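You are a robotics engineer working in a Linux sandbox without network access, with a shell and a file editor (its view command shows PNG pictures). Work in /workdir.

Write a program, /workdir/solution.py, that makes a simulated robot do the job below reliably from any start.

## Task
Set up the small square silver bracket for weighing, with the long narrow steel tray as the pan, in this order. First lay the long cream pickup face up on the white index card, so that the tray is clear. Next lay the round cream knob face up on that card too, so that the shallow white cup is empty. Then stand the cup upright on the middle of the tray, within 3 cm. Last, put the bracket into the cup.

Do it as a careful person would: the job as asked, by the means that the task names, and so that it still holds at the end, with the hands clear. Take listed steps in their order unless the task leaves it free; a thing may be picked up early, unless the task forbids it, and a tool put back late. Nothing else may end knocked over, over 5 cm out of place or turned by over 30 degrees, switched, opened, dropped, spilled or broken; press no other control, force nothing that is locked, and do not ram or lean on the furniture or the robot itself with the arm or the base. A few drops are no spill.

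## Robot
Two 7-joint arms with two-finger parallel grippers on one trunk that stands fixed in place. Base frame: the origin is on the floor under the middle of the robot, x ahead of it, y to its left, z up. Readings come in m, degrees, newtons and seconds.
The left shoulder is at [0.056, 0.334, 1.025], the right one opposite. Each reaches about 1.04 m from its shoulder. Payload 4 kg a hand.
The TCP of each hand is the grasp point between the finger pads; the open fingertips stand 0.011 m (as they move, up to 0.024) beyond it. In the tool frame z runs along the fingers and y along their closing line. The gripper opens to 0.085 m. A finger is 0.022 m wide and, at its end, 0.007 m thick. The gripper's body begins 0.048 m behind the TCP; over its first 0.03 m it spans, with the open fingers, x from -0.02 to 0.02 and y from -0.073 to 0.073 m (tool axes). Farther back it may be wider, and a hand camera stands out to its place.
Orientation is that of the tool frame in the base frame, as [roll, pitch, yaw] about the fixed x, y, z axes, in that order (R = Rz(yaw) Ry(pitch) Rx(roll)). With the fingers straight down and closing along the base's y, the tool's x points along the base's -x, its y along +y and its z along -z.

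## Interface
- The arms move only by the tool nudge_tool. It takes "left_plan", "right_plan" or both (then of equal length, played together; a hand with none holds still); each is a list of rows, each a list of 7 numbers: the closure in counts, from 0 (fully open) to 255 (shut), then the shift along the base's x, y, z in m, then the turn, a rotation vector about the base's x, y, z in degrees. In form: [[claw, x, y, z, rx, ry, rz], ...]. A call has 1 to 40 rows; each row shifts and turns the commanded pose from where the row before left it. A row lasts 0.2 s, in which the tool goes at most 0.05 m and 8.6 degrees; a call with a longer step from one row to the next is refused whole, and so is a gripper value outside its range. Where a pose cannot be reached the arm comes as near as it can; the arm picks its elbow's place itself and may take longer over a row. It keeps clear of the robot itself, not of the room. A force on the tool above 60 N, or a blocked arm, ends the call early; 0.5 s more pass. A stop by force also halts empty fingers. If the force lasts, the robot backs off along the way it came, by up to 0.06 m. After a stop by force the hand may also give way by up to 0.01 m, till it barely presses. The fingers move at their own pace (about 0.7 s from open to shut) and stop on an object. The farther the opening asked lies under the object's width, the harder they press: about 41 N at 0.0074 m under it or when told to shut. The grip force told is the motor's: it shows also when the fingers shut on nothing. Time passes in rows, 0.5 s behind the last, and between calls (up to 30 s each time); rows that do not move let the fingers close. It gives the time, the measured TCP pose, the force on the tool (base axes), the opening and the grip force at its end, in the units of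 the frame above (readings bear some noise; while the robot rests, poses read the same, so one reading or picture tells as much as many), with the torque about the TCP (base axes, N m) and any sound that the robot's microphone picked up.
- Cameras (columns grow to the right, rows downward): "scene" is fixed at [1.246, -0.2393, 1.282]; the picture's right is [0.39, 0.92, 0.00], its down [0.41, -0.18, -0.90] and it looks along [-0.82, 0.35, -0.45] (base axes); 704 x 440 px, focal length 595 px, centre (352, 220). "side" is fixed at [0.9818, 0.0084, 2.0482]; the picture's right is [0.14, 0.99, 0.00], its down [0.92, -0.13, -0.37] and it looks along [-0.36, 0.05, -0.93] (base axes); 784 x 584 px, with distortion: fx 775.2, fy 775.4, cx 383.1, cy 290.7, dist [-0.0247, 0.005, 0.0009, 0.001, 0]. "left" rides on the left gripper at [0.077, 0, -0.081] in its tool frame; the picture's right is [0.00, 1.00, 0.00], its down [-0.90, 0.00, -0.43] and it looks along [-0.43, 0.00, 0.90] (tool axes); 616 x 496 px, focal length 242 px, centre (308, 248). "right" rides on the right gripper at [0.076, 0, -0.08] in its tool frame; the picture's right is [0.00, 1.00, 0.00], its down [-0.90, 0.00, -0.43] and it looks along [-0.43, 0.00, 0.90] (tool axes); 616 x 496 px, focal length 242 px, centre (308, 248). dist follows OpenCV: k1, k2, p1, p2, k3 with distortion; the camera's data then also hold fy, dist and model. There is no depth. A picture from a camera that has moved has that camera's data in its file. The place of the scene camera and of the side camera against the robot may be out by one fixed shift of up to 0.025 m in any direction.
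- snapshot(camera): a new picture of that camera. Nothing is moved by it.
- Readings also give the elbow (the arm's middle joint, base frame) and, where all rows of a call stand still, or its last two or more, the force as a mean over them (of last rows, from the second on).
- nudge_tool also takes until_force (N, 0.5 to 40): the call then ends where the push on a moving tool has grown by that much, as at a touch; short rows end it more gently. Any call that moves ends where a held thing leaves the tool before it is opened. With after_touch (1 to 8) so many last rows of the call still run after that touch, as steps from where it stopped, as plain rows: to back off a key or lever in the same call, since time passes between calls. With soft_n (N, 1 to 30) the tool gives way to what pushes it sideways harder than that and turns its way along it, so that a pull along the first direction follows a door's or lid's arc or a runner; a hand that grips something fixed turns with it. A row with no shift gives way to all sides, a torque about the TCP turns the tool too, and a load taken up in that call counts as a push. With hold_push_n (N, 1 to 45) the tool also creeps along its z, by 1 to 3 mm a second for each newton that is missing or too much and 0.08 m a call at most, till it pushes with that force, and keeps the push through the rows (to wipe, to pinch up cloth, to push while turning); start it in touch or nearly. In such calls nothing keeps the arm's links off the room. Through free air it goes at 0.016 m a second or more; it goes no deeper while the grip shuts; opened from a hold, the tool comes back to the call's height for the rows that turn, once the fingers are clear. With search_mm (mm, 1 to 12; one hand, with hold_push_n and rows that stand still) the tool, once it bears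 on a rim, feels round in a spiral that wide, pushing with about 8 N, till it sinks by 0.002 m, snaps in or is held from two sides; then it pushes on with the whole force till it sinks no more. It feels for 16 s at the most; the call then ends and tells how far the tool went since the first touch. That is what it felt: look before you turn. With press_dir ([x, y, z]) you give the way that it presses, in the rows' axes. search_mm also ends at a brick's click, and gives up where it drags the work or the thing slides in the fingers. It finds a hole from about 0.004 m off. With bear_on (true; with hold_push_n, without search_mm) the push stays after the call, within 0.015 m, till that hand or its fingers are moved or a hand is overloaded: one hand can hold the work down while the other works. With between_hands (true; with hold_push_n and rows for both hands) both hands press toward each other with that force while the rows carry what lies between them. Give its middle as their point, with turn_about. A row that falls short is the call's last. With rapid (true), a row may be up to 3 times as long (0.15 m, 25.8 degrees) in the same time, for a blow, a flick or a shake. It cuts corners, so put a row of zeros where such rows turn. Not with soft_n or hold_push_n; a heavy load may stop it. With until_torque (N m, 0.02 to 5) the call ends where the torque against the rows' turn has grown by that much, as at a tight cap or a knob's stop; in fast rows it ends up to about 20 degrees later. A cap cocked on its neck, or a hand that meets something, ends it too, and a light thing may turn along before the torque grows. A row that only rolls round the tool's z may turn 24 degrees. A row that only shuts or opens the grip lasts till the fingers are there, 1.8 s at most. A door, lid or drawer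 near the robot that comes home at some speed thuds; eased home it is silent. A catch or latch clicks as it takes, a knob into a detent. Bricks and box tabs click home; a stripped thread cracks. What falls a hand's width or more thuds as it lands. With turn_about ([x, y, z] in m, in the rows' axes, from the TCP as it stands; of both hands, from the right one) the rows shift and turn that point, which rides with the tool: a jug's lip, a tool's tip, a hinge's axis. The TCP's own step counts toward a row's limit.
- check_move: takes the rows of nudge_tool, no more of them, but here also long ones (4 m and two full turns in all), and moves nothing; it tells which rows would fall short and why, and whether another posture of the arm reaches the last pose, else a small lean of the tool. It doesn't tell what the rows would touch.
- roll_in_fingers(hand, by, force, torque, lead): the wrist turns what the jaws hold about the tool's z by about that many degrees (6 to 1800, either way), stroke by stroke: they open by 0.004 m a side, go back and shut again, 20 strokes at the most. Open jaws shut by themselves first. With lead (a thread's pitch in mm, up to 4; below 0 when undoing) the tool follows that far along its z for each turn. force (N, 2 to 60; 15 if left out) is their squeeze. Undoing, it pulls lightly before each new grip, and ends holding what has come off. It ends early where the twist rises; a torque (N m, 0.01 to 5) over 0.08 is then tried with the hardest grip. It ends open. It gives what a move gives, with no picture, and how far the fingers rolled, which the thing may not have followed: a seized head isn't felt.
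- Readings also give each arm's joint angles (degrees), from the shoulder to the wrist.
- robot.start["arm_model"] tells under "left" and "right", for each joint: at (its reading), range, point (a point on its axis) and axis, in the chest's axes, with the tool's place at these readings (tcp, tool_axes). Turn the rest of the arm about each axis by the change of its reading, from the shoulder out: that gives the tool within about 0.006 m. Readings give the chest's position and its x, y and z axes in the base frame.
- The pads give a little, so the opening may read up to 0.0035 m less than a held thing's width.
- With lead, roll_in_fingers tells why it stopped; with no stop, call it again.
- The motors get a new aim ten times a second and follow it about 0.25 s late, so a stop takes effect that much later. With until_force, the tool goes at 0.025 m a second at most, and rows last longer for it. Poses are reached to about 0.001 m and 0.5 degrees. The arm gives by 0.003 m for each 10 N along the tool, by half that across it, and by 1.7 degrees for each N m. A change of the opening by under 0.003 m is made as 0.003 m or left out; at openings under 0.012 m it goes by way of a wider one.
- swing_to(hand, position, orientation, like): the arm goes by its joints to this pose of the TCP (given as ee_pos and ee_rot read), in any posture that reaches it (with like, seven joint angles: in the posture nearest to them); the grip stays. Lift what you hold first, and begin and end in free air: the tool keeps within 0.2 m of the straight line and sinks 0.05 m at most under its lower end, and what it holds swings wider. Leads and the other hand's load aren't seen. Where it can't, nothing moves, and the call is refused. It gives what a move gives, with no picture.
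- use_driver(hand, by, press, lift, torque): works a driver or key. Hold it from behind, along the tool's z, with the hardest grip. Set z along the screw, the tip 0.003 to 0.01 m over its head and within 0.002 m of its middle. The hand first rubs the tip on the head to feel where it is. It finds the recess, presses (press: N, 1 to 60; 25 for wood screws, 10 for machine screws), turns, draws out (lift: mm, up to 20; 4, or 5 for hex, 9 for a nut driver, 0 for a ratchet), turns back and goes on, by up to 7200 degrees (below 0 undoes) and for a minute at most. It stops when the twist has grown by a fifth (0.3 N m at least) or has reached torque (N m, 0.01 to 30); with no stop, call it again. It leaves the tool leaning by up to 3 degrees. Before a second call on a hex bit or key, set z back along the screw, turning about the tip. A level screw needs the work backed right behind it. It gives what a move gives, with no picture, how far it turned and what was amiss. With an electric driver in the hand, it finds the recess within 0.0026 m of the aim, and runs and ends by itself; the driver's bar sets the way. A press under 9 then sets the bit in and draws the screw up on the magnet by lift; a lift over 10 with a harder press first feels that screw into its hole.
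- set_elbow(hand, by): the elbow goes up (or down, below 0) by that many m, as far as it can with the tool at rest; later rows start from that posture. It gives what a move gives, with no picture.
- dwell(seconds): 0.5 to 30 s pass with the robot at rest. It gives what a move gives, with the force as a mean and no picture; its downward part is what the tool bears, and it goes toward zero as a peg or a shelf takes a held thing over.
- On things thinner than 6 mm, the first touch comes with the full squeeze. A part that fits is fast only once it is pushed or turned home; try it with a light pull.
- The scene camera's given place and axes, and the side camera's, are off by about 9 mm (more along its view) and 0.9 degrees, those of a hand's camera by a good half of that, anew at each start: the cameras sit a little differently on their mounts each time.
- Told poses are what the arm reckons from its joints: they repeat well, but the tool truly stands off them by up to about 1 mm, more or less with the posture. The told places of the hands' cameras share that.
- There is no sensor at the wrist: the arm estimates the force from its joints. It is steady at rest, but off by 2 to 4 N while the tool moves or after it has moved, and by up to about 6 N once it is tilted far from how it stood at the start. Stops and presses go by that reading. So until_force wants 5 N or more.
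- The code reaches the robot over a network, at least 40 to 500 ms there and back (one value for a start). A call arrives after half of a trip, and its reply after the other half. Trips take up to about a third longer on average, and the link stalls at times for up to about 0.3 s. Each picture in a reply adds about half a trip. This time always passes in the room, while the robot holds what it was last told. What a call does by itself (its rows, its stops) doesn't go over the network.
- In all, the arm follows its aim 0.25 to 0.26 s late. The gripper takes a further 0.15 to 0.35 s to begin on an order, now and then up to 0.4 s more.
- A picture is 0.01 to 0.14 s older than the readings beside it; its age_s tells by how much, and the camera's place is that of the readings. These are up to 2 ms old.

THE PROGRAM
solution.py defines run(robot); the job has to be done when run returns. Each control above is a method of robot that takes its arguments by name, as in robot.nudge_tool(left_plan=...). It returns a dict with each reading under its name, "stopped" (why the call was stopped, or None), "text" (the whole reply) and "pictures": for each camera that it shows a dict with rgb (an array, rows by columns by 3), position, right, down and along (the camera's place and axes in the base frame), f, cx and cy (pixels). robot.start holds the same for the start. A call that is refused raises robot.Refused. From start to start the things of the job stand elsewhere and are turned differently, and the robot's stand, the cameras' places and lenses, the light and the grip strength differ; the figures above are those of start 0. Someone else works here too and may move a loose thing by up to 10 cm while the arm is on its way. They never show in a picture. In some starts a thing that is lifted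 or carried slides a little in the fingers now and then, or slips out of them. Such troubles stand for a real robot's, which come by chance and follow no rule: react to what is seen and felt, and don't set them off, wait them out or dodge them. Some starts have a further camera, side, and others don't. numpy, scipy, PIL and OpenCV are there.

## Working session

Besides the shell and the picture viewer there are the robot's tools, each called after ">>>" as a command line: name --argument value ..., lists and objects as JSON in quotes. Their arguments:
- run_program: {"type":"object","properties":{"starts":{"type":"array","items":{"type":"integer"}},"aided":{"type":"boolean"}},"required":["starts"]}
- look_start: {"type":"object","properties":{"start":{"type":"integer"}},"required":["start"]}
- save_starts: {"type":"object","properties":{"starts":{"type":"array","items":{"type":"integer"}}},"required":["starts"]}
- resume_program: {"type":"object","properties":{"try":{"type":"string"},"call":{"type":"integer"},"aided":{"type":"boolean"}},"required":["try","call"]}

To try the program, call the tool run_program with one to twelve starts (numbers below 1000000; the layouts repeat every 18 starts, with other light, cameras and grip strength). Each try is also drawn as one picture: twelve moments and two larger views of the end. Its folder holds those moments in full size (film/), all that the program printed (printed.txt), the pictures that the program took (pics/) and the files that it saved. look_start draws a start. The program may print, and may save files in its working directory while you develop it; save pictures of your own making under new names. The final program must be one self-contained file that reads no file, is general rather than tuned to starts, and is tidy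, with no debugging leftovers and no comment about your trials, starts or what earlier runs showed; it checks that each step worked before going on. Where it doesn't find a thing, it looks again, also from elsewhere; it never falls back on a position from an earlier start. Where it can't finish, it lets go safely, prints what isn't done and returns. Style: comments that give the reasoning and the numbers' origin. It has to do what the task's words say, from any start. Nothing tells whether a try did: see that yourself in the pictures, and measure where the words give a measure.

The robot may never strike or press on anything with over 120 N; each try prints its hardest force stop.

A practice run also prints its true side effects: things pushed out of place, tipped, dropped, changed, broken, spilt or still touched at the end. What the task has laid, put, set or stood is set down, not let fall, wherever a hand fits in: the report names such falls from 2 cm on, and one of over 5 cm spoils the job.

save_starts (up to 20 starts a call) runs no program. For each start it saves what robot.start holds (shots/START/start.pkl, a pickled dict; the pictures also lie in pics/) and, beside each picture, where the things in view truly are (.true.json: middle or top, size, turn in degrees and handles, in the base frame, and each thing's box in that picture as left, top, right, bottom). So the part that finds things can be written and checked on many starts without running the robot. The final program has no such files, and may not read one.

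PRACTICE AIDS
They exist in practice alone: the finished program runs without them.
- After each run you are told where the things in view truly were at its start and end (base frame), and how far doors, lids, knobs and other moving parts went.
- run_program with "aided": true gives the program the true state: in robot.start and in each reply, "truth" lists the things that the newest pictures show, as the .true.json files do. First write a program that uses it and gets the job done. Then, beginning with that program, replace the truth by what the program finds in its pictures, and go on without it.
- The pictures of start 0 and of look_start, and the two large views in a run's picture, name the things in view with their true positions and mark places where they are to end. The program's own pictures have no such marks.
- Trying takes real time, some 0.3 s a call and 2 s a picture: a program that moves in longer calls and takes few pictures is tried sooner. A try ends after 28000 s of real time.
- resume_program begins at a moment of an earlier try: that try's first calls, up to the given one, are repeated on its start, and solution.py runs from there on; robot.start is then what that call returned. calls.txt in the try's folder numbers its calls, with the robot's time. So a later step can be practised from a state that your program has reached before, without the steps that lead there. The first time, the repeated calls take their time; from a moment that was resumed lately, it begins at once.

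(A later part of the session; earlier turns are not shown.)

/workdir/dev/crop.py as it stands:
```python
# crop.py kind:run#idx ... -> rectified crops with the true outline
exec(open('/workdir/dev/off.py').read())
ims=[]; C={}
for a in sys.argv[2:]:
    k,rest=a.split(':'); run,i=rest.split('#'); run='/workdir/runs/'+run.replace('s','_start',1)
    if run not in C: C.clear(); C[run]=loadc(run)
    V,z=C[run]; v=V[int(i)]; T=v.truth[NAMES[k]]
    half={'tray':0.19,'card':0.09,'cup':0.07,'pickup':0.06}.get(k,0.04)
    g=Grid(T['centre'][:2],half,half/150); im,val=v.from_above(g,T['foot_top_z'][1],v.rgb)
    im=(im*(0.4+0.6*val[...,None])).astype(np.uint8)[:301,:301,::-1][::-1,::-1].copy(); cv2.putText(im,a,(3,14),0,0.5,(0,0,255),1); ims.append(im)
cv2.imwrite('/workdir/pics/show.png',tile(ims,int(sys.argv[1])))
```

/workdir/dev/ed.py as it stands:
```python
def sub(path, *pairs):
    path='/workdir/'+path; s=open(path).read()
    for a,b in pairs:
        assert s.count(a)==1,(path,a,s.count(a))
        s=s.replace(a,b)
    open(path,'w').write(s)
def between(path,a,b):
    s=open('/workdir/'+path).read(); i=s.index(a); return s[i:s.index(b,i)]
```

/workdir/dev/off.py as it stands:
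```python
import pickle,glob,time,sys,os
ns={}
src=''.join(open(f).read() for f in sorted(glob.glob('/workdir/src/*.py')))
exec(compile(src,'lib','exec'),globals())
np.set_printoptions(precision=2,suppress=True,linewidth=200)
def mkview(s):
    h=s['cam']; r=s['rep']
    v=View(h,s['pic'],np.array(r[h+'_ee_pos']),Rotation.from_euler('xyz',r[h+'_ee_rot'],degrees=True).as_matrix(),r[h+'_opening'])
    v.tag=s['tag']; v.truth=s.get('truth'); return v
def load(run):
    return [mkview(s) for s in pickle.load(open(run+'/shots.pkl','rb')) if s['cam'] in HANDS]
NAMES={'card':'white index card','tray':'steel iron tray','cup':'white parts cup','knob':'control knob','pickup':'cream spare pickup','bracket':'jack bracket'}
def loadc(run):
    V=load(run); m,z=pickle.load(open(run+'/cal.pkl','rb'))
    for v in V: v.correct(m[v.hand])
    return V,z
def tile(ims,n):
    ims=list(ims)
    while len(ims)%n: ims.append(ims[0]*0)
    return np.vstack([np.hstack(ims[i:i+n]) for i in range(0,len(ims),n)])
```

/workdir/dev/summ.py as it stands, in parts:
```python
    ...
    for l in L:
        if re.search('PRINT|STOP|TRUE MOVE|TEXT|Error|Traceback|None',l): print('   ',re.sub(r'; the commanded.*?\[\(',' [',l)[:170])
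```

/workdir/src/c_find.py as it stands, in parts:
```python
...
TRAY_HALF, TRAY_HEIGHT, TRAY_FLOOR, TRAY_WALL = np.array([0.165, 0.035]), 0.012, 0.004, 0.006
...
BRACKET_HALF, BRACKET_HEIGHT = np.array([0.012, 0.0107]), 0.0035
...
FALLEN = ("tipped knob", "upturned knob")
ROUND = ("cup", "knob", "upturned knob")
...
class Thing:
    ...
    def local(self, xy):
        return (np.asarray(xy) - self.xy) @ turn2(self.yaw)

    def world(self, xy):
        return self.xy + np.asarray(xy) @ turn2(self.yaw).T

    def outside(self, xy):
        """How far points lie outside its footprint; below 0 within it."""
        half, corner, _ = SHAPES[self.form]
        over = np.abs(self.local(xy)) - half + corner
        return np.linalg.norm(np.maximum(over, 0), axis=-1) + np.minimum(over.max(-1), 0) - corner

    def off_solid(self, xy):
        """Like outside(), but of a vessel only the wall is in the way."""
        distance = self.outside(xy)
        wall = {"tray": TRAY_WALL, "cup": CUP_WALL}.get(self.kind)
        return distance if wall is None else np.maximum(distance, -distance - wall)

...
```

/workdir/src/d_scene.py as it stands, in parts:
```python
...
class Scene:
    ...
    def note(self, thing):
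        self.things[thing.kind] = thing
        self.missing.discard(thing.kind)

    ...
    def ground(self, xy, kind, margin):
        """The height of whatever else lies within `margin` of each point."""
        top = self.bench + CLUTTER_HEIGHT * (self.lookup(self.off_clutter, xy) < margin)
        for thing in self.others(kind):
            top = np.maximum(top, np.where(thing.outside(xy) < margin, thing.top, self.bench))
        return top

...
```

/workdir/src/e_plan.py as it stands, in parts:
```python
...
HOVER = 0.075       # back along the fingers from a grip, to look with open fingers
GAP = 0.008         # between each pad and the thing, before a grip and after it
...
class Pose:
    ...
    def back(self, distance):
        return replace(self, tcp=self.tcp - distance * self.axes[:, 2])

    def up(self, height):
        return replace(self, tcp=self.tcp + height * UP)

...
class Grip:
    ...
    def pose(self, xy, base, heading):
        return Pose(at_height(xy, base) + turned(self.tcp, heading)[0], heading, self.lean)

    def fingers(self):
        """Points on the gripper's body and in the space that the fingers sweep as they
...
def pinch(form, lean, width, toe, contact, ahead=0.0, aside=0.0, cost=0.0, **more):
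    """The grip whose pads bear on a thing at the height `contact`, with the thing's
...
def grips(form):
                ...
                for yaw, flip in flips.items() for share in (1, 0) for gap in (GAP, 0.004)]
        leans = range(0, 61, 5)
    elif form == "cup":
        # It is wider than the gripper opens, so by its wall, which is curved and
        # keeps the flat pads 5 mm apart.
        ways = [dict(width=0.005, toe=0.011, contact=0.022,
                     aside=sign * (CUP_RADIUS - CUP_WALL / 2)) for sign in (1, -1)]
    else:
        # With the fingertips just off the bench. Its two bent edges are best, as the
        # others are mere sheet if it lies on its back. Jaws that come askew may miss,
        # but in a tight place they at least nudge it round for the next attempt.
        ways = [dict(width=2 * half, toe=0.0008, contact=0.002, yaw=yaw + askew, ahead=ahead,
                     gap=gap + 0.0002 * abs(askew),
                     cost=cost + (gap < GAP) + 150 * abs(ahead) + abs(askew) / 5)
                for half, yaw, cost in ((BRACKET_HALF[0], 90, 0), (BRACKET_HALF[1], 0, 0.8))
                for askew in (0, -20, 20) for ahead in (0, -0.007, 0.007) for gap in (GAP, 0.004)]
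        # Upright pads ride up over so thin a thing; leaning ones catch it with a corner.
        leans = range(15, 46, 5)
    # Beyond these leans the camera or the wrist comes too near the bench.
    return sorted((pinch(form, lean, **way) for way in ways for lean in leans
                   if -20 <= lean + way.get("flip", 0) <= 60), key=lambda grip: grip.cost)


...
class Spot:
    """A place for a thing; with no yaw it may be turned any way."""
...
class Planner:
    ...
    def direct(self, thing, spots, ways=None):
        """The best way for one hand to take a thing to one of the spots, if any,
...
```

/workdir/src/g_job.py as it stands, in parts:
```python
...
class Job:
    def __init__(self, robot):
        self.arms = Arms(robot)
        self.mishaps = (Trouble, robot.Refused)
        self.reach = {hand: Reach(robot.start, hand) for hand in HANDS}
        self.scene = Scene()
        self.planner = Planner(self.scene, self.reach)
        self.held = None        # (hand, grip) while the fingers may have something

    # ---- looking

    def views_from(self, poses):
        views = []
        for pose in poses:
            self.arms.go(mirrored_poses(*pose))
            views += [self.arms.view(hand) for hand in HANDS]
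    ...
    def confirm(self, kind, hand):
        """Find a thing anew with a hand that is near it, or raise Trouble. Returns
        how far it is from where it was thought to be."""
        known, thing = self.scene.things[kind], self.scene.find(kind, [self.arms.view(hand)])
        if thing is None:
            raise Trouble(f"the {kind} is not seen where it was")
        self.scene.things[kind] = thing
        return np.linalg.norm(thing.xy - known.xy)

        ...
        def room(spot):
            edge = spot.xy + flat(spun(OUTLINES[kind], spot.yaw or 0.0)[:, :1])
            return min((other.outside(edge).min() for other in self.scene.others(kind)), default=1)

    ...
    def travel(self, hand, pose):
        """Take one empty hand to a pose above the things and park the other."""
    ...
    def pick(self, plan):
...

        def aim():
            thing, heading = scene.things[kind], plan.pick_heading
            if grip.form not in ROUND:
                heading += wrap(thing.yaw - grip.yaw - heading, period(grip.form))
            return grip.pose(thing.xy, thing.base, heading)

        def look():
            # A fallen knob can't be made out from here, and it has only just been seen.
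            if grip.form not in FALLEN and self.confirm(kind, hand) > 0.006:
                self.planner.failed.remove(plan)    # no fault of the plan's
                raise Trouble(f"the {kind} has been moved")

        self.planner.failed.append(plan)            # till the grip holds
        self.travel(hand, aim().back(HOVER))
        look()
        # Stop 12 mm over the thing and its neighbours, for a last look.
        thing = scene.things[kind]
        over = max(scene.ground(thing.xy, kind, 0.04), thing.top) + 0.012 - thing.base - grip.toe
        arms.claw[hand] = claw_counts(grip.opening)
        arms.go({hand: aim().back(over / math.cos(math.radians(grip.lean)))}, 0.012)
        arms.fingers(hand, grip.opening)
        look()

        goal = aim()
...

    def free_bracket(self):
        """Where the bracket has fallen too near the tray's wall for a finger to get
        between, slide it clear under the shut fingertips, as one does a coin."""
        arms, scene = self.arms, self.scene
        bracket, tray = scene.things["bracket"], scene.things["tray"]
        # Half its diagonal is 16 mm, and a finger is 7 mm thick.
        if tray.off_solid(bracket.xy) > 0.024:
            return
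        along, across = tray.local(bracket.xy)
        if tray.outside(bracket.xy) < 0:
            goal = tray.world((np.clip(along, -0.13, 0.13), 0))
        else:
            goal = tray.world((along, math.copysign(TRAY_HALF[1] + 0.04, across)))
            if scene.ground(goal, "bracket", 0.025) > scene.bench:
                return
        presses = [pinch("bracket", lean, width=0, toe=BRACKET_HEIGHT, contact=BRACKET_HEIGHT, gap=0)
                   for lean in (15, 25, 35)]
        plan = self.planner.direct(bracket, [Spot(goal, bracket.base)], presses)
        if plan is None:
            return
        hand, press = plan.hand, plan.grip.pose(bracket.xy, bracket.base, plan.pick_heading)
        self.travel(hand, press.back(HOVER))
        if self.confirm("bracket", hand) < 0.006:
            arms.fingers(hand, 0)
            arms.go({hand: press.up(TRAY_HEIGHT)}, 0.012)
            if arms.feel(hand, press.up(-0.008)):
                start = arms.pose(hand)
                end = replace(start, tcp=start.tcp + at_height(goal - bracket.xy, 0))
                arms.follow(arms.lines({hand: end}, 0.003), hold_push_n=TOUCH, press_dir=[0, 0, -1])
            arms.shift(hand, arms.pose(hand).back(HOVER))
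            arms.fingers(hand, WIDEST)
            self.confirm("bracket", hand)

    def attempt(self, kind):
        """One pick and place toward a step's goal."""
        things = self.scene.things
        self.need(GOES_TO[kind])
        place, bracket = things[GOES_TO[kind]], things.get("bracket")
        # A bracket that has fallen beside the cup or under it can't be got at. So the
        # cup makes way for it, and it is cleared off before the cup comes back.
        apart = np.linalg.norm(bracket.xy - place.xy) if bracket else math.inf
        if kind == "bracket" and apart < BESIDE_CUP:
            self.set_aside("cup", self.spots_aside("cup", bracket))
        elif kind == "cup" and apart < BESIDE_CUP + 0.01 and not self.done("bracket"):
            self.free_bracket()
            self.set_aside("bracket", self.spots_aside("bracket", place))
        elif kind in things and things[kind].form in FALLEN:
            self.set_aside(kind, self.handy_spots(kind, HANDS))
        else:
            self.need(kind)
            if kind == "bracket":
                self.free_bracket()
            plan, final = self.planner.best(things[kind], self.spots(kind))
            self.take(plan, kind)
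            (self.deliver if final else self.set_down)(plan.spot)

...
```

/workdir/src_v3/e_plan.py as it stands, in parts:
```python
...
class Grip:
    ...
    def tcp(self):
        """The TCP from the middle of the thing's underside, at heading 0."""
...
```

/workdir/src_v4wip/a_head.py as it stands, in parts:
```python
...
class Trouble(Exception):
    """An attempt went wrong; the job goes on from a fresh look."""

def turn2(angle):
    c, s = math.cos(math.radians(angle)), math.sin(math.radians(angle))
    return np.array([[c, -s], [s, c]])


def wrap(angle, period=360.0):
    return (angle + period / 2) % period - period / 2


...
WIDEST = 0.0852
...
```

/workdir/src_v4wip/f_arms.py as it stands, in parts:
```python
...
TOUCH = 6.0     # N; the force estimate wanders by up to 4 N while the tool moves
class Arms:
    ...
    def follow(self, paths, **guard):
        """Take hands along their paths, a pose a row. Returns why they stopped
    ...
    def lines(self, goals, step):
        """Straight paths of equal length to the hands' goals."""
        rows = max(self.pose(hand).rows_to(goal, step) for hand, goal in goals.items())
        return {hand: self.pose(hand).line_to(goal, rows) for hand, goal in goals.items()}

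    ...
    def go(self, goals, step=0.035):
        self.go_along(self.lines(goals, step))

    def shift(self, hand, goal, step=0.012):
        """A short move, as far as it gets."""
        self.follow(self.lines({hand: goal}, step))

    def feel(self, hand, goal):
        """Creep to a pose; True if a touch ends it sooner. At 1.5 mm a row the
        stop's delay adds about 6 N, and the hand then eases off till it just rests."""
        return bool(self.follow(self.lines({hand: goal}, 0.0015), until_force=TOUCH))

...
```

```bash
cd /workdir; for r in 030 031; do grep -v "find#.*/\(4\|12\) \+\(card\|tray\|cup\|pickup\|knob\)" runs/${r}_start4001/log.txt | grep -v "/1  \(cup\|tray\)\|CAL\|TOUCH" | cut -c1-175 | sed 's/; the commanded.*//' | tail -n +5 | head -75; echo; done
```

```text
[369.2 c38]    find#15/4 bracket None
[386.3 c41]    find#16/1  bracket [0.7274 0.0514] 149 b0.8043 sc0.73 seen0.98 | err [-0.6 -1.6] dz0.3 yaw-2 tilt20
[388.6 c43]    find#17/1  bracket [0.7269 0.0521] 151 b0.8043 sc0.86 seen1.00 | err [-1.1 -0.9] dz0.3 yaw-0 tilt20
[395.3 c46]    feel True above goal 11.7 [2.5, -0.7, 2.7]
[397.5 c47]    TRUE MOVE white parts cup [0.704, 0.132, 0.827] -94.0 -> [0.702, 0.134, 0.829] -95.0 tilt 4
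[401.7 c50]    find#18/1  bracket [0.7249 0.0522] 152 b0.8043 sc0.83 seen0.99 | err [-1.1 -0.8] dz0.3 yaw-0 tilt21
[401.7 c50] PLAN True ('right', 'bracket', 'lean', 20, 'toe', 0.0008, 'yaw', 90, 'gap', 0.008, 'h', 62, 36, array([0.7028, 0.1311]), 12.58)
[413.8 c54]    find#19/1  bracket [0.7248 0.0521] 149 b0.8043 sc0.64 seen0.83 | err [-1.2 -0.9] dz0.3 yaw-3 tilt21
[417.4 c57]    find#20/1  bracket [0.7248 0.0521] 149 b0.8043 sc0.69 seen0.87 | err [-1.2 -0.9] dz0.3 yaw-3 tilt21
[426.2 c58]    feel True above goal 9.6 [1.2, -0.6, 1.0]
[428.8 c60]    TRUE MOVE white parts cup [0.702, 0.135, 0.827] -95.0 -> [0.696, 0.137, 0.827] -96.0 tilt 0
[428.8 c60]    TRUE MOVE steel iron tray [0.705, 0.13, 0.806] -90.0 -> [0.699, 0.132, 0.806] -92.0 tilt 0
[428.8 c60]    grip 0.0172 0.9 [0.727  0.0518 0.832 ]
[428.8 c60] PRINT Looking again: the bracket is not squarely between the fingers
[440.1 c69]    find#24/4  bracket [0.7248 0.0448] 154 b0.8043 sc0.45 seen1.00 | err [-0.2 -1.2] dz0.3 yaw-0 tilt22
[448.4 c72]    find#25/1  bracket [0.7225 0.0451] 156 b0.8043 sc0.66 seen0.94 | err [-2.5 -0.9] dz0.3 yaw2 tilt22
[455.1 c75]    feel True above goal 13.0 [0.2, -0.8, 2.6]
[461.9 c79]    find#26/1  bracket [0.7222 0.0452] 165 b0.8043 sc0.75 seen0.94 | err [-1.8 -0.8] dz0.3 yaw1 tilt19
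[461.9 c79] PLAN True ('right', 'bracket', 'lean', 30, 'toe', 0.0008, 'yaw', 90, 'gap', 0.008, 'h', 75, 37, array([0.6941, 0.1362]), 4.21)
[470.3 c82]    find#27/1  bracket [0.7234 0.0455] 165 b0.8043 sc0.68 seen0.86 | err [-0.6 -0.5] dz0.3 yaw1 tilt19
[474.2 c85]    find#28/1  bracket [0.7231 0.0446] 162 b0.8043 sc0.71 seen0.96 | err [-0.9 -1.4] dz0.3 yaw-2 tilt19
[479.4 c86]    feel True above goal 8.5 [3.2, 2.0, 1.6]
[481.7 c88]    grip 0.0168 0.4 [0.7233 0.0429 0.8311]
[481.7 c88] PRINT Looking again: the bracket is not squarely between the fingers
[485.5 c90]    TRUE MOVE jack bracket [0.715, 0.048, 0.813] -13.0 -> [0.713, 0.047, 0.806] -10.0 tilt 180
[491.9 c97]    find#32/4  bracket [0.7119 0.046 ] 170 b0.8043 sc0.60 seen1.00 | err [-1.1 -1. ] dz0.3 yaw0 tilt180
[500.2 c100]    find#33/1  bracket [0.7117 0.0464] 170 b0.8043 sc0.73 seen0.99 | err [-1.3 -0.6] dz0.3 yaw-0 tilt180
[508.4 c103]    feel True above goal 5.3 [1.6, -2.4, 1.1]
[510.2 c104]    TRUE MOVE jack bracket [0.714, 0.047, 0.806] -10.0 -> [0.701, 0.047, 0.806] -10.0 tilt 180
[512.2 c105]    TRUE MOVE jack bracket [0.701, 0.047, 0.806] -10.0 -> [0.698, 0.047, 0.806] -10.0 tilt 180
[514.4 c107]    find#34/1  bracket [0.6969 0.047 ] 172 b0.8043 sc0.64 seen1.00 | err [-1.1 -0. ] dz0.3 yaw2 tilt180
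[514.4 c107] PLAN True ('left', 'bracket', 'lean', 15, 'toe', 0.0008, 'yaw', 0, 'gap', 0.008, 'h', -8, -17, array([0.6935, 0.1368]), 2.08)
[516.9 c110]    find#35/1  bracket [0.6965 0.0466] 170 b0.8043 sc0.46 seen0.77 | err [-1.5 -0.4] dz0.3 yaw-0 tilt180
[520.1 c113]    find#36/1  bracket [0.6976 0.0464] 170 b0.8043 sc0.60 seen0.97 | err [-0.4 -0.6] dz0.3 yaw0 tilt180
[525.1 c114]    feel True above goal 9.0 [0.1, -3.2, 2.4]
[527.5 c116]    STOP: stopped in row 3 (left hand): the held thing left the tool
[527.5 c116]    grip 0.0137 0.1 [0.701  0.0458 0.8313]
[527.5 c116] PRINT Looking again: the bracket is not squarely between the fingers
[536.4 c125]    find#40/4  bracket [0.6982 0.0517] 79 b0.8043 sc0.50 seen1.00 | err [-1.8 -1.3] dz0.3 yaw-89 tilt180
[536.4 c125] PLAN True ('left', 'bracket', 'lean', 15, 'toe', 0.0008, 'yaw', 90, 'gap', 0.008, 'h', -11, -17, array([0.694 , 0.1369]), 4.64)
[555.5 c128]    find#41/1  bracket [0.6987 0.0522] 168 b0.8043 sc0.45 seen0.77 | err [-1.3 -0.8] dz0.3 yaw0 tilt180
[560.6 c131]    find#42/1  bracket [0.6988 0.0525] 171 b0.8043 sc0.57 seen0.99 | err [-1.2 -0.5] dz0.3 yaw3 tilt180
[568.8 c132]    feel True above goal 11.9 [-1.1, -3.7, 1.1]
[568.8 c132] PRINT Looking again: the fingers met something on their way down to the bracket
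[575.3 c139]    find#46/4  bracket [0.6992 0.0514] 167 b0.8043 sc0.60 seen1.00 | err [-1.8 -0.6] dz0.3 yaw-2 tilt180
[575.3 c139] PLAN True ('left', 'bracket', 'lean', 25, 'toe', 0.0008, 'yaw', 0, 'gap', 0.008, 'h', -13, -17, array([0.6944, 0.1367]), 5.42)
[584.6 c142]    find#47/1  bracket [0.699 0.051] 171 b0.8043 sc0.55 seen0.96 | err [-2. -1.] dz0.3 yaw2 tilt180
[587.8 c145]    find#48/1  bracket [0.6995 0.0517] 169 b0.8043 sc0.56 seen0.98 | err [-1.5 -0.3] dz0.3 yaw0 tilt180
[593.0 c146]    feel True above goal 8.4 [0.7, -2.2, 2.7]
[596.8 c148]    STOP: stopped in row 3 (left hand): the held thing left the tool
[596.8 c148]    grip 0.0144 0.0 [0.7058 0.0498 0.8317]
[596.8 c148] PRINT Looking again: the bracket is not squarely between the fingers
[607.4 c157]    find#52/4  bracket [0.7003 0.0573] 170 b0.8043 sc0.62 seen1.00 | err [-1.7 -0.7] dz0.3 yaw-2 tilt180
[607.4 c157] PRINT(aside) cup
[624.6 c164]    feel False above goal -0.3 [-0.5, -1.7, 0.6]
[626.2 c165]    grip 0.0047 38.1 [0.6766 0.0955 0.85  ]
[626.2 c165]    route 12 x 0.677 0.798 0.798 h 28 28 28 28
[629.6 c166]    grip 0.0043 37.3 [0.7987 0.1799 0.8523]
[632.6 c167]    feel True above goal 6.9 [0.0, -0.7, 1.4]
[638.3 c171] PRINT(aside) bracket
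[640.8 c173]    find#56/1  bracket [0.7016 0.0587] 167 b0.8043 sc0.61 seen1.00 | err [-0.4  0.7] dz0.3 yaw-5 tilt180
[644.6 c176]    find#57/1  bracket [0.7005 0.0576] 171 b0.8043 sc0.61 seen1.00 | err [-1.5 -0.4] dz0.3 yaw-1 tilt180
[649.4 c177]    feel True above goal 8.3 [-0.2, -2.5, 2.1]
[652.4 c179]    STOP: stopped in row 3 (left hand): the held thing left the tool
[652.4 c179]    grip 0.014 0.0 [0.7007 0.0573 0.8317]
[652.4 c179] PRINT Looking again: the bracket is not squarely between the fingers
[663.0 c188]    find#61/4  bracket [0.7009 0.0476] 170 b0.8043 sc0.65 seen1.00 | err [-1.1 -1.4] dz0.3 yaw-1 tilt180
[663.0 c188] PRINT(aside) bracket
[672.1 c191]    find#62/1  bracket [0.7004 0.0481] 169 b0.8043 sc0.68 seen1.00 | err [-1.6 -0.9] dz0.3 yaw-2 tilt180
[676.0 c194]    find#63/1  bracket [0.7003 0.0484] -9 b0.8043 sc0.68 seen1.00 | err [-1.7 -0.6] dz0.3 yaw-0 tilt180
[681.6 c195]    feel True above goal 7.3 [2.3, -2.9, 4.8]
[684.7 c197]    grip 0.0203 40.6 [0.6971 0.0483 0.8294]
[684.7 c197]    route 8 x 0.697 0.784 0.784 h 19 19 11
[687.5 c198]    grip 0.0203 40.4 [0.785  0.0411 0.8339]
[689.1 c199]    feel False above goal -0.5 [0.5, -4.1, 1.7]

[627.9 c38]    find#15/4  bracket [0.7115 0.0435] 155 b0.8045 sc0.57 seen1.00 | err [-1.5 -0.5] dz0.5 yaw1 tilt180
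[635.2 c41]    find#16/1  bracket [0.7113 0.0438] 157 b0.8045 sc0.71 seen1.00 | err [-1.7 -0.2] dz0.5 yaw3 tilt180
[643.2 c44]    feel True above goal 5.3 [-0.2, -3.8, 4.1]
[645.0 c45]    TRUE MOVE jack bracket [0.713, 0.044, 0.806] -26.0 -> [0.7, 0.045, 0.806] -26.0 tilt 180
[649.3 c48]    find#17/1  bracket [0.6977 0.0443] 152 b0.8045 sc0.73 seen1.00 | err [-1.3 -0.7] dz0.5 yaw-2 tilt180
[649.3 c48] PLAN True ('left', 'bracket', 'lean', 15, 'toe', 0.0008, 'yaw', 0, 'gap', 0.008, 'h', -28, -17, array([0.6977, 0.1346]), 3.14)
[652.6 c51]    find#18/1 bracket None
[652.6 c51] PRINT Looking again: the bracket is not seen where it was
[656.6 c57]    find#22/4  bracket [0.6974 0.0441] 153 b0.8045 sc0.68 seen1.00 | err [-1.6 -0.9] dz0.5 yaw-1 tilt180
[656.6 c57] PLAN True ('right', 'bracket', 'lean', 25, 'toe', 0.0008, 'yaw', 90, 'gap', 0.004, 'h', 63, 36, array([0.6974, 0.1342]), 3.3)
[664.4 c60]    find#23/1 bracket None
[664.4 c60] PRINT Looking again: the bracket is not seen where it was
[668.6 c66]    find#27/4  bracket [0.6978 0.0442] 152 b0.8045 sc0.61 seen1.00 | err [-1.2 -0.8] dz0.5 yaw-2 tilt180
[668.6 c66] PLAN True ('left', 'bracket', 'lean', 15, 'toe', 0.0008, 'yaw', 0, 'gap', 0.008, 'h', -28, -17, array([0.6975, 0.1347]), 5.14)
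[688.1 c69]    find#28/1  bracket [0.698  0.0439] 153 b0.8045 sc0.51 seen0.81 | err [-1.  -1.1] dz0.5 yaw-1 tilt180
[691.9 c72]    find#29/1  bracket [0.6986 0.0438] 152 b0.8045 sc0.66 seen0.98 | err [-0.4 -1.2] dz0.5 yaw-2 tilt180
[696.5 c73]    feel True above goal 8.9 [0.6, -2.4, 2.3]
[699.0 c75]    grip 0.0137 0.0 [0.6958 0.0464 0.8314]
[699.0 c75] PRINT Looking again: the bracket is not squarely between the fingers
[709.9 c84]    find#33/4  bracket [0.6954 0.0383] 157 b0.8045 sc0.66 seen1.00 | err [-1.6 -0.7] dz0.5 yaw-0 tilt180
[709.9 c84] PLAN True ('left', 'bracket', 'lean', 25, 'toe', 0.0008, 'yaw', 0, 'gap', 0.008, 'h', -23, -17, array([0.6976, 0.1345]), 5.02)
[717.5 c87]    find#34/1  bracket [0.6944 0.0382] 156 b0.8045 sc0.66 seen0.98 | err [-2.6 -0.8] dz0.5 yaw-1 tilt180
[720.6 c90]    find#35/1  bracket [0.6954 0.0382] 156 b0.8045 sc0.73 seen1.00 | err [-1.6 -0.8] dz0.5 yaw-1 tilt180
[725.7 c91]    feel True above goal 8.3 [1.7, -3.0, 2.4]
[728.5 c93]    STOP: stopped in row 2 (left hand): the held thing left the tool
[728.5 c93]    grip 0.014 0.7 [0.6953 0.0388 0.8315]
[728.5 c93] PRINT Looking again: the bracket is not squarely between the fingers
[737.3 c102]    find#39/4  bracket [0.7023 0.0494] 152 b0.8045 sc0.60 seen1.00 | err [-1.7 -0.6] dz0.5 yaw-2 tilt180
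[744.2 c105]    find#40/1  bracket [0.7023 0.049 ] 156 b0.8045 sc0.66 seen0.99 | err [-1.7 -1. ] dz0.5 yaw2 tilt180
[751.9 c108]    feel True above goal 5.4 [2.0, -1.6, 2.8]
[752.9 c109]    TRUE MOVE jack bracket [0.704, 0.05, 0.806] -26.0 -> [0.701, 0.05, 0.806] -26.0 tilt 180
[757.1 c112]    find#41/1  bracket [0.6993 0.0492] 151 b0.8045 sc0.71 seen1.00 | err [-1.7 -0.8] dz0.5 yaw-3 tilt180
[757.1 c112] PLAN True ('right', 'bracket', 'lean', 25, 'toe', 0.0008, 'yaw', 90, 'gap', 0.004, 'h', 61, 36, array([0.6983, 0.1345]), 5.35)
[765.4 c115]    find#42/1 bracket None
[765.4 c115] PRINT Looking again: the bracket is not seen where it was
[771.1 c121]    find#46/4  bracket [0.6991 0.0493] 154 b0.8045 sc0.69 seen1.00 | err [-1.9 -0.7] dz0.5 yaw-0 tilt180
[771.1 c121] PLAN True ('right', 'bracket', 'lean', 35, 'toe', 0.0008, 'yaw', 90, 'gap', 0.004, 'h', 64, 36, array([0.6986, 0.134 ]), 6.77)
[779.7 c124]    find#47/1  bracket [0.7    0.0488] 65 b0.8045 sc0.46 seen0.77 | err [-1.  -1.2] dz0.5 yaw-89 tilt180
[784.4 c127]    find#48/1  bracket [0.7004 0.0493] 151 b0.8045 sc0.78 seen1.00 | err [-0.6 -0.7] dz0.5 yaw-3 tilt180
[795.3 c129]    feel True above goal 8.8 [1.4, 0.9, 2.0]
[797.9 c131]    grip 0.0246 40.4 [0.7012 0.0522 0.8311]
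[797.9 c131]    route 8 x 0.701 0.701 0.695 h 41 49 49
[801.9 c132]    grip 0.0246 39.5 [0.6955 0.1314 0.8756]
[801.9 c133]    INHAND bracket [-7.  -0.2 -1.2] tilt 179 yaw 6
[807.0 c134]    feel False above goal -0.1 [0.5, -0.7, 2.4]
[813.1 c138]    find#50/1  bracket [0.6925 0.1311] 133 b0.8165 sc0.70 seen1.00 | err [-0.5 -0.9] dz0.5 yaw-0 tilt180
[817.9 c144]    find#54/4 bracket None
[824.9 c147]    find#55/1  bracket [0.6922 0.1308] 132 b0.8165 sc0.78 seen1.00 | err [-0.8 -1.2] dz0.5 yaw-1 tilt180
[827.9 c148] PRINT All four steps are done.
```

```bash
cd /workdir; python3 - <<'E'
exec(open('dev/ed.py').read())
old=between('src/g_job.py','    def free_bracket(','    def attempt(')
new='''    def free_bracket(self):
        """A bracket that has fallen into the tray or close beside it leaves the fingers
        little room. Slide it under the shut fingertips, as one does a coin, till it is
        clear of the wall and turned so that it can be gripped along the tray."""
        arms, scene = self.arms, self.scene
        bracket, tray = scene.things["bracket"], scene.things["tray"]
        along, across = tray.local(bracket.xy)
        if tray.outside(bracket.xy) < 0:
            goal = tray.world((math.copysign(0.115, along), 0))     # between the cup and the end
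        else:
            goal = tray.world((along, math.copysign(TRAY_HALF[1] + 0.045, across)))
            if tray.outside(bracket.xy) > 0.025 or scene.ground(goal, "bracket", 0.025) > scene.bench:
                return
        # Press 6 mm off its middle, away from the wall, on which it may be leaning.
        off_wall = min(np.linspace(-0.006, 0.006, 5),
                       key=lambda step: -tray.off_solid(tray.world((along, across + step))))
        place = replace(bracket, xy=tray.world((along, across + off_wall)))
        presses = [pinch("bracket", lean, 0.0, BRACKET_HEIGHT, BRACKET_HEIGHT, yaw=yaw, gap=0.0)
                   for lean in (15, 25, 35) for yaw in (0, 45, 90, 135)]
        plan = self.planner.direct(place, [Spot(goal, place.base, tray.yaw)], presses)
        if plan is None:
            return
        hand, start = plan.hand, plan.grip.pose(place.xy, place.base, plan.pick_heading)
        self.travel(hand, start.back(HOVER))
        arms.fingers(hand, 0.0)
        arms.go({hand: start.up(TRAY_HEIGHT)}, 0.012)
        if arms.feel(hand, start.up(-0.008)):
            end = plan.grip.pose(goal, place.base, plan.place_heading)
            arms.follow(arms.lines({hand: end.up(arms.pose(hand).tcp[2] - end.tcp[2])}, 0.004),
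                        hold_push_n=TOUCH, press_dir=[0, 0, -1])
        scene.note(replace(bracket, xy=goal))
        self.withdraw(hand)
        self.confirm("bracket", hand)

'''
sub('src/g_job.py',(old,new),
('''        self.held = None
        self.arms.shift(hand, self.arms.pose(hand).back(HOVER))
        self.arms.fingers(hand, WIDEST)
''','''        self.held = None
        self.withdraw(hand)

    def withdraw(self, hand):
        """Draw a hand back and open it wide, so that it sees what it has left."""
        self.arms.shift(hand, self.arms.pose(hand).back(HOVER))
        self.arms.fingers(hand, WIDEST)
'''),
(between('src/g_job.py','        def aim():','        # Stop 12 mm over'),'''        def aim():
            thing, heading = scene.things[kind], plan.pick_heading
            if grip.form not in ROUND:
                # The bracket is so nearly square that its long side may be mistaken.
                heading += wrap(thing.yaw - grip.yaw - heading, 90)
            return grip.pose(thing.xy, thing.base, heading)

        def look():
            # A fallen knob can't be made out from here, and it has only just been seen.
            if grip.form not in FALLEN and self.confirm(kind, hand) > 0.006:
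                self.planner.failed.remove(plan)    # no fault of the plan's
                raise Trouble(f"the {kind} has been moved")

        self.planner.failed.append(plan)            # till the grip holds
        self.travel(hand, aim().back(HOVER))
        with contextlib.suppress(Unseen):           # glare may hide it till the hand shades it
            look()
'''),
('raise Trouble(f"the {kind} is not seen where it was")','raise Unseen(f"the {kind} is not seen where it was")'),
('''        """Find a thing anew with a hand that is near it, or raise Trouble. Returns
        how far it is from where it was thought to be."""''','''        """Find a thing anew with a hand that is near it. Returns how far it is from
        where it was thought to be."""'''))
sub('src/a_head.py',('''def turn2(angle):''','''class Unseen(Trouble):
    """A thing is not in a picture that should show it."""


def turn2(angle):'''))
sub('src/e_plan.py',(between('src/e_plan.py','        # With the fingertips just off the bench.','        # Upright pads ride'),
'''        # With the fingertips just off the bench. Its two bent edges are best, as the
        # others are mere sheet if it lies on its back.
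        ways = [dict(width=2 * half, toe=0.0008, contact=0.002, yaw=yaw, ahead=ahead, gap=gap,
                     cost=cost + (gap < GAP) + 150 * abs(ahead))
                for half, yaw, cost in ((BRACKET_HALF[0], 90, 0), (BRACKET_HALF[1], 0, 2))
                for ahead in (0, -0.007, 0.007) for gap in (GAP, 0.004)]
'''))
E
python3 dev/build.py dev; cat > dev/lg.sh <<'E'
#!/bin/bash
# lg.sh NNN pattern : compact log
for d in /workdir/runs/$1*; do echo "== $d"; grep -E "$2" $d/log.txt | sed 's/; the commanded.*//; s/  */ /g; s/ b0\.8[0-9]*//; s/array//' | cut -c1-150 | head -${3:-60}; done
E
chmod +x dev/lg.sh
```

```text
(no output)
```

>>> resume_program --try "028_start4001" --call 131 --aided true

```text
start 4001: the program ran to its end; ended at 541 s after 131 calls; force stops 0; side effects: none; picture: runs/032_start4001/film.png
truly, at the start (base frame, m): cream spare pickup middle [0.697, 0.094, 0.811], turned -73.0 degrees; white index card middle [0.705, -0.14, 0.8], turned -90.0 degrees; control knob middle [0.725, 0.38, 0.81], turned -90.0 degrees; white parts cup middle [0.725, 0.38, 0.815], turned -90.0 degrees; steel iron tray top [0.705, 0.13, 0.804], turned -90.0 degrees; jack bracket middle [0.739, -0.244, 0.802], turned -35.0 degrees; steel iron tray middle [0.705, 0.13, 0.806], turned -90.0 degrees
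truly, at the end (base frame, m): cream spare pickup middle [0.69, -0.134, 0.808], turned -81.0 degrees; white index card middle [0.705, -0.14, 0.8], turned -90.0 degrees; control knob middle [0.726, -0.107, 0.806], turned -75.0 degrees; white parts cup middle [0.706, 0.133, 0.827], turned -93.0 degrees; steel iron tray top [0.707, 0.131, 0.804], turned -90.0 degrees; jack bracket middle [0.704, 0.133, 0.818], turned 126.0 degrees
truly, parts that move: ink pad lid turns from 0 (shut) to 115 (open) degrees: -0 at the start, -0 to -0 on the way, -0 at the end; third tuning peg turns from 0 (shut) to 360 (open) degrees: 0 at the start, 0 to 0 on the way, 0 at the end
```

>>> resume_program --try "028_start4001" --call 251 --aided true

```text
start 4001: the program ran to its end; ended at 977 s after 230 calls; force stops 0; side effects: none; picture: runs/033_start4001/film.png
truly, at the start (base frame, m): cream spare pickup middle [0.697, 0.094, 0.811], turned -73.0 degrees; white index card middle [0.705, -0.14, 0.8], turned -90.0 degrees; control knob middle [0.725, 0.38, 0.81], turned -90.0 degrees; white parts cup middle [0.725, 0.38, 0.815], turned -90.0 degrees; steel iron tray top [0.705, 0.13, 0.804], turned -90.0 degrees; jack bracket middle [0.739, -0.244, 0.802], turned -35.0 degrees; steel iron tray middle [0.705, 0.13, 0.806], turned -90.0 degrees
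truly, at the end (base frame, m): cream spare pickup middle [0.69, -0.134, 0.808], turned -81.0 degrees; white index card middle [0.705, -0.14, 0.8], turned -90.0 degrees; control knob middle [0.726, -0.107, 0.806], turned -75.0 degrees; white parts cup middle [0.701, 0.135, 0.827], turned -95.0 degrees; steel iron tray top [0.701, 0.133, 0.804], turned -91.0 degrees; jack bracket middle [0.697, 0.134, 0.818], turned -106.0 degrees
truly, parts that move: ink pad lid turns from 0 (shut) to 115 (open) degrees: -0 at the start, -0 to -0 on the way, -0 at the end; third tuning peg turns from 0 (shut) to 360 (open) degrees: 0 at the start, 0 to 0 on the way, 0 at the end
```

```bash
cd /workdir; for r in 032 033; do dev/lg.sh $r "bracket|feel|grip|PRINT|TRUE|route|TEXT|Error" 45; done
```

```text
== /workdir/runs/032_start4001
[304.8 c22] find#11/12 bracket None
[332.7 c26] feel True above goal 10.6 [1.8, -2.3, 0.9]
[344.9 c31] feel True above goal 11.9 [0.6, 0.6, -0.5]
[344.9 c31] find#11/12 bracket None
[356.8 c38] find#15/4 bracket None
[369.7 c41] find#16/1 bracket [0.7269 0.0516] 150 sc0.73 seen0.98 | err [-1.1 -1.4] dz0.5 yaw-1 tilt20
[379.5 c45] feel True above goal 10.3 [-0.1, -0.6, 2.2]
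[383.7 c46] TRUE MOVE jack bracket [0.728, 0.053, 0.81] 152.0 -> [0.722, 0.046, 0.806] 174.0 tilt 0
[387.9 c49] find#17/1 bracket None
[387.9 c49] PRINT Looking again: the bracket is not seen where it was
[392.8 c56] find#21/4 bracket [0.721 0.0456] 175 sc0.75 seen1.00 | err [-1. -0.4] dz0.5 yaw1 tilt0
[407.7 c61] feel True above goal 7.5 [-0.2, -0.7, 2.1]
[410.9 c62] TRUE MOVE jack bracket [0.722, 0.045, 0.806] 174.0 -> [0.713, 0.014, 0.806] 129.0 tilt 0
[414.8 c65] find#22/1 bracket [0.711 0.0136] 129 sc0.61 seen0.86 | err [-2. -0.4] dz0.5 yaw0 tilt0
[414.8 c65] PLAN True ('right', 'bracket', 'lean', 25, 'toe', 0.0008, 'yaw', 90, 'gap', 0.008, 'h', 39, 36, ([0.7027, 0.1317]), 3.68)
[422.2 c68] find#23/1 bracket None
[425.7 c71] find#24/1 bracket None
[425.7 c71] PRINT Looking again: the bracket is not seen where it was
[432.6 c78] find#28/4 bracket [0.7114 0.0137] 129 sc0.78 seen1.00 | err [-1.6 -0.3] dz0.5 yaw0 tilt0
[447.5 c83] feel True above goal 7.2 [-0.2, -3.1, 1.7]
[453.5 c87] find#29/1 bracket [0.7117 0.0134] 129 sc0.67 seen0.98 | err [-1.3 -0.6] dz0.5 yaw4 tilt0
[453.5 c87] PLAN True ('left', 'bracket', 'lean', 25, 'toe', 0.0008, 'yaw', 90, 'gap', 0.008, 'h', 39, -17, ([0.7024, 0.131 ]), 5.01)
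[457.2 c89] find#30/1 bracket [0.7114 0.0127] 132 sc0.44 seen0.87 | err [-1.6 -1.3] dz0.5 yaw7 tilt0
[460.8 c92] find#31/1 bracket None
[460.8 c92] PRINT Looking again: the bracket is not seen where it was
[465.9 c99] find#35/4 bracket [0.7118 0.0137] 126 sc0.74 seen1.00 | err [-1.2 -0.3] dz0.5 yaw1 tilt0
[485.2 c104] feel True above goal 7.3 [1.1, -1.9, 2.9]
[491.0 c108] find#36/1 bracket [0.7112 0.0121] 121 sc0.64 seen0.88 | err [-1.8 -0.9] dz0.5 yaw1 tilt0
[491.0 c108] PLAN True ('right', 'bracket', 'lean', 25, 'toe', 0.0008, 'yaw', 90, 'gap', 0.004, 'h', 31, 36, ([0.7025, 0.1313]), 6.25)
[499.0 c111] find#37/1 bracket None
[502.8 c114] find#38/1 bracket [0.7122 0.0121] 120 sc0.58 seen0.99 | err [-0.8 -0.9] dz0.5 yaw0 tilt0
[508.0 c115] feel True above goal 10.3 [2.2, 0.0, 3.2]
[511.7 c117] grip 0.0242 39.8 [0.7127 0.0124 0.8309]
[511.7 c117] route 10 x 0.713 0.713 0.702 h 25 49 49 49
[514.9 c118] grip 0.0242 39.8 [0.7017 0.1306 0.8747]
[514.9 c119] INHAND bracket [2.3 0.6 0.1] tilt 0 yaw 0
[519.8 c120] feel False above goal 0.4 [2.2, 1.6, 1.1]
[525.7 c124] find#40/1 bracket [0.7039 0.1319] 127 sc0.81 seen0.99 | err [-0.1 -1.1] dz0.5 yaw1 tilt0
[530.2 c130] find#44/4 bracket [0.7029 0.1314] 125 sc0.53 seen1.00 | err [-1.1 -1.6] dz0.5 yaw-1 tilt0
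[541.4 c131] PRINT All four steps are done.
== /workdir/runs/033_start4001
[578.0 c22] find#11/12 bracket None
[606.1 c26] feel True above goal 10.4 [-0.2, -2.0, 2.2]
[618.4 c31] feel True above goal 11.6 [-0.1, 0.8, -0.4]
[618.4 c31] find#11/12 bracket None
[631.4 c38] find#15/4 bracket [0.7123 0.0428] 154 sc0.58 seen1.00 | err [-0.7 -1.2] dz0.5 yaw-0 tilt180
[647.9 c43] feel True above goal 5.4 [1.0, -2.2, 1.4]
[650.5 c44] TRUE MOVE jack bracket [0.713, 0.044, 0.806] -26.0 -> [0.706, 0.016, 0.806] -65.0 tilt 180
[654.6 c47] find#16/1 bracket [0.7045 0.0144] 115 sc0.55 seen0.97 | err [-1.5 -0.6] dz0.5 yaw0 tilt180
[654.6 c47] PLAN True ('right', 'bracket', 'lean', 25, 'toe', 0.0008, 'yaw', 90, 'gap', 0.008, 'h', 25, 36, ([0.6983, 0.1339]), 3.44)
[663.4 c50] find#17/1 bracket None
[667.2 c53] find#18/1 bracket None
[667.2 c53] PRINT Looking again: the bracket is not seen where it was
[674.2 c60] find#22/4 bracket [0.7039 0.0142] 114 sc0.63 seen1.00 | err [-2.1 -0.8] dz0.5 yaw-1 tilt180
[690.9 c65] feel True above goal 6.5 [1.9, -0.5, 1.5]
[696.2 c69] find#23/1 bracket None
[696.2 c69] PRINT Looking again: the bracket is not seen where it was
[701.3 c75] find#27/4 bracket [0.7017 0.015 ] 108 sc0.62 seen1.00 | err [-1.3 -1. ] dz0.5 yaw-0 tilt180
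[717.8 c80] feel True above goal 6.3 [1.2, -0.1, 1.3]
[722.9 c84] find#28/1 bracket None
[722.9 c84] PRINT Looking again: the bracket is not seen where it was
[728.6 c90] find#32/4 bracket [0.7026 0.0155] 101 sc0.63 seen1.00 | err [-1.4 -0.5] dz0.5 yaw1 tilt180
[744.5 c95] feel True above goal 6.5 [-0.6, 0.9, 1.9]
[749.7 c99] find#33/1 bracket None
[749.7 c99] PRINT Looking again: the bracket is not seen where it was
[755.4 c105] find#37/4 bracket [0.7024 0.015 ] 98 sc0.64 seen1.00 | err [-1.6 -1. ] dz0.5 yaw1 tilt180
[770.9 c110] feel True above goal 6.3 [0.4, -0.8, 1.1]
[776.0 c114] find#38/1 bracket None
[776.0 c114] PRINT Looking again: the bracket is not seen where it was
[781.7 c120] find#42/4 bracket [0.7011 0.0153] 95 sc0.62 seen1.00 | err [-1.9 -0.7] dz0.5 yaw-0 tilt180
[796.6 c125] feel True above goal 6.4 [2.3, 1.4, 1.2]
[801.5 c129] find#43/1 bracket None
[801.5 c129] PRINT Looking again: the bracket is not seen where it was
[807.2 c135] find#47/4 bracket [0.7007 0.0163] 92 sc0.60 seen1.00 | err [-1.3 -0.7] dz0.5 yaw-0 tilt180
[822.2 c140] feel True above goal 6.2 [0.3, -0.5, 1.7]
[827.3 c144] find#48/1 bracket None
[827.3 c144] PRINT Looking again: the bracket is not seen where it was
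[832.4 c150] find#52/4 bracket [0.7007 0.0164] 91 sc0.62 seen1.00 | err [-1.3 -0.6] dz0.5 yaw0 tilt180
[847.5 c155] feel True above goal 6.2 [0.4, 0.4, 1.4]
[852.4 c159] find#53/1 bracket None
[852.4 c159] PRINT Looking again: the bracket is not seen where it was
[856.8 c165] find#57/4 bracket [0.7007 0.017 ] 91 sc0.59 seen1.00 | err [-1.3 -1. ] dz0.5 yaw2 tilt180
[872.3 c170] feel True above goal 6.0 [0.9, 0.0, 1.6]
[877.0 c174] find#58/1 bracket None
[877.0 c174] PRINT Looking again: the bracket is not seen where it was
[882.5 c180] find#62/4 bracket [0.7016 0.0165] 88 sc0.60 seen1.00 | err [-1.4 -1.5] dz0.5 yaw1 tilt180
```

```bash
cd /workdir; python3 dev/crop.py 5 bracket:032s4001#17 bracket:032s4001#23 bracket:032s4001#24 bracket:032s4001#30 bracket:032s4001#31 bracket:033s4001#17 bracket:033s4001#18 bracket:033s4001#23 bracket:033s4001#28 bracket:033s4001#21
```

```text
(no output)
```

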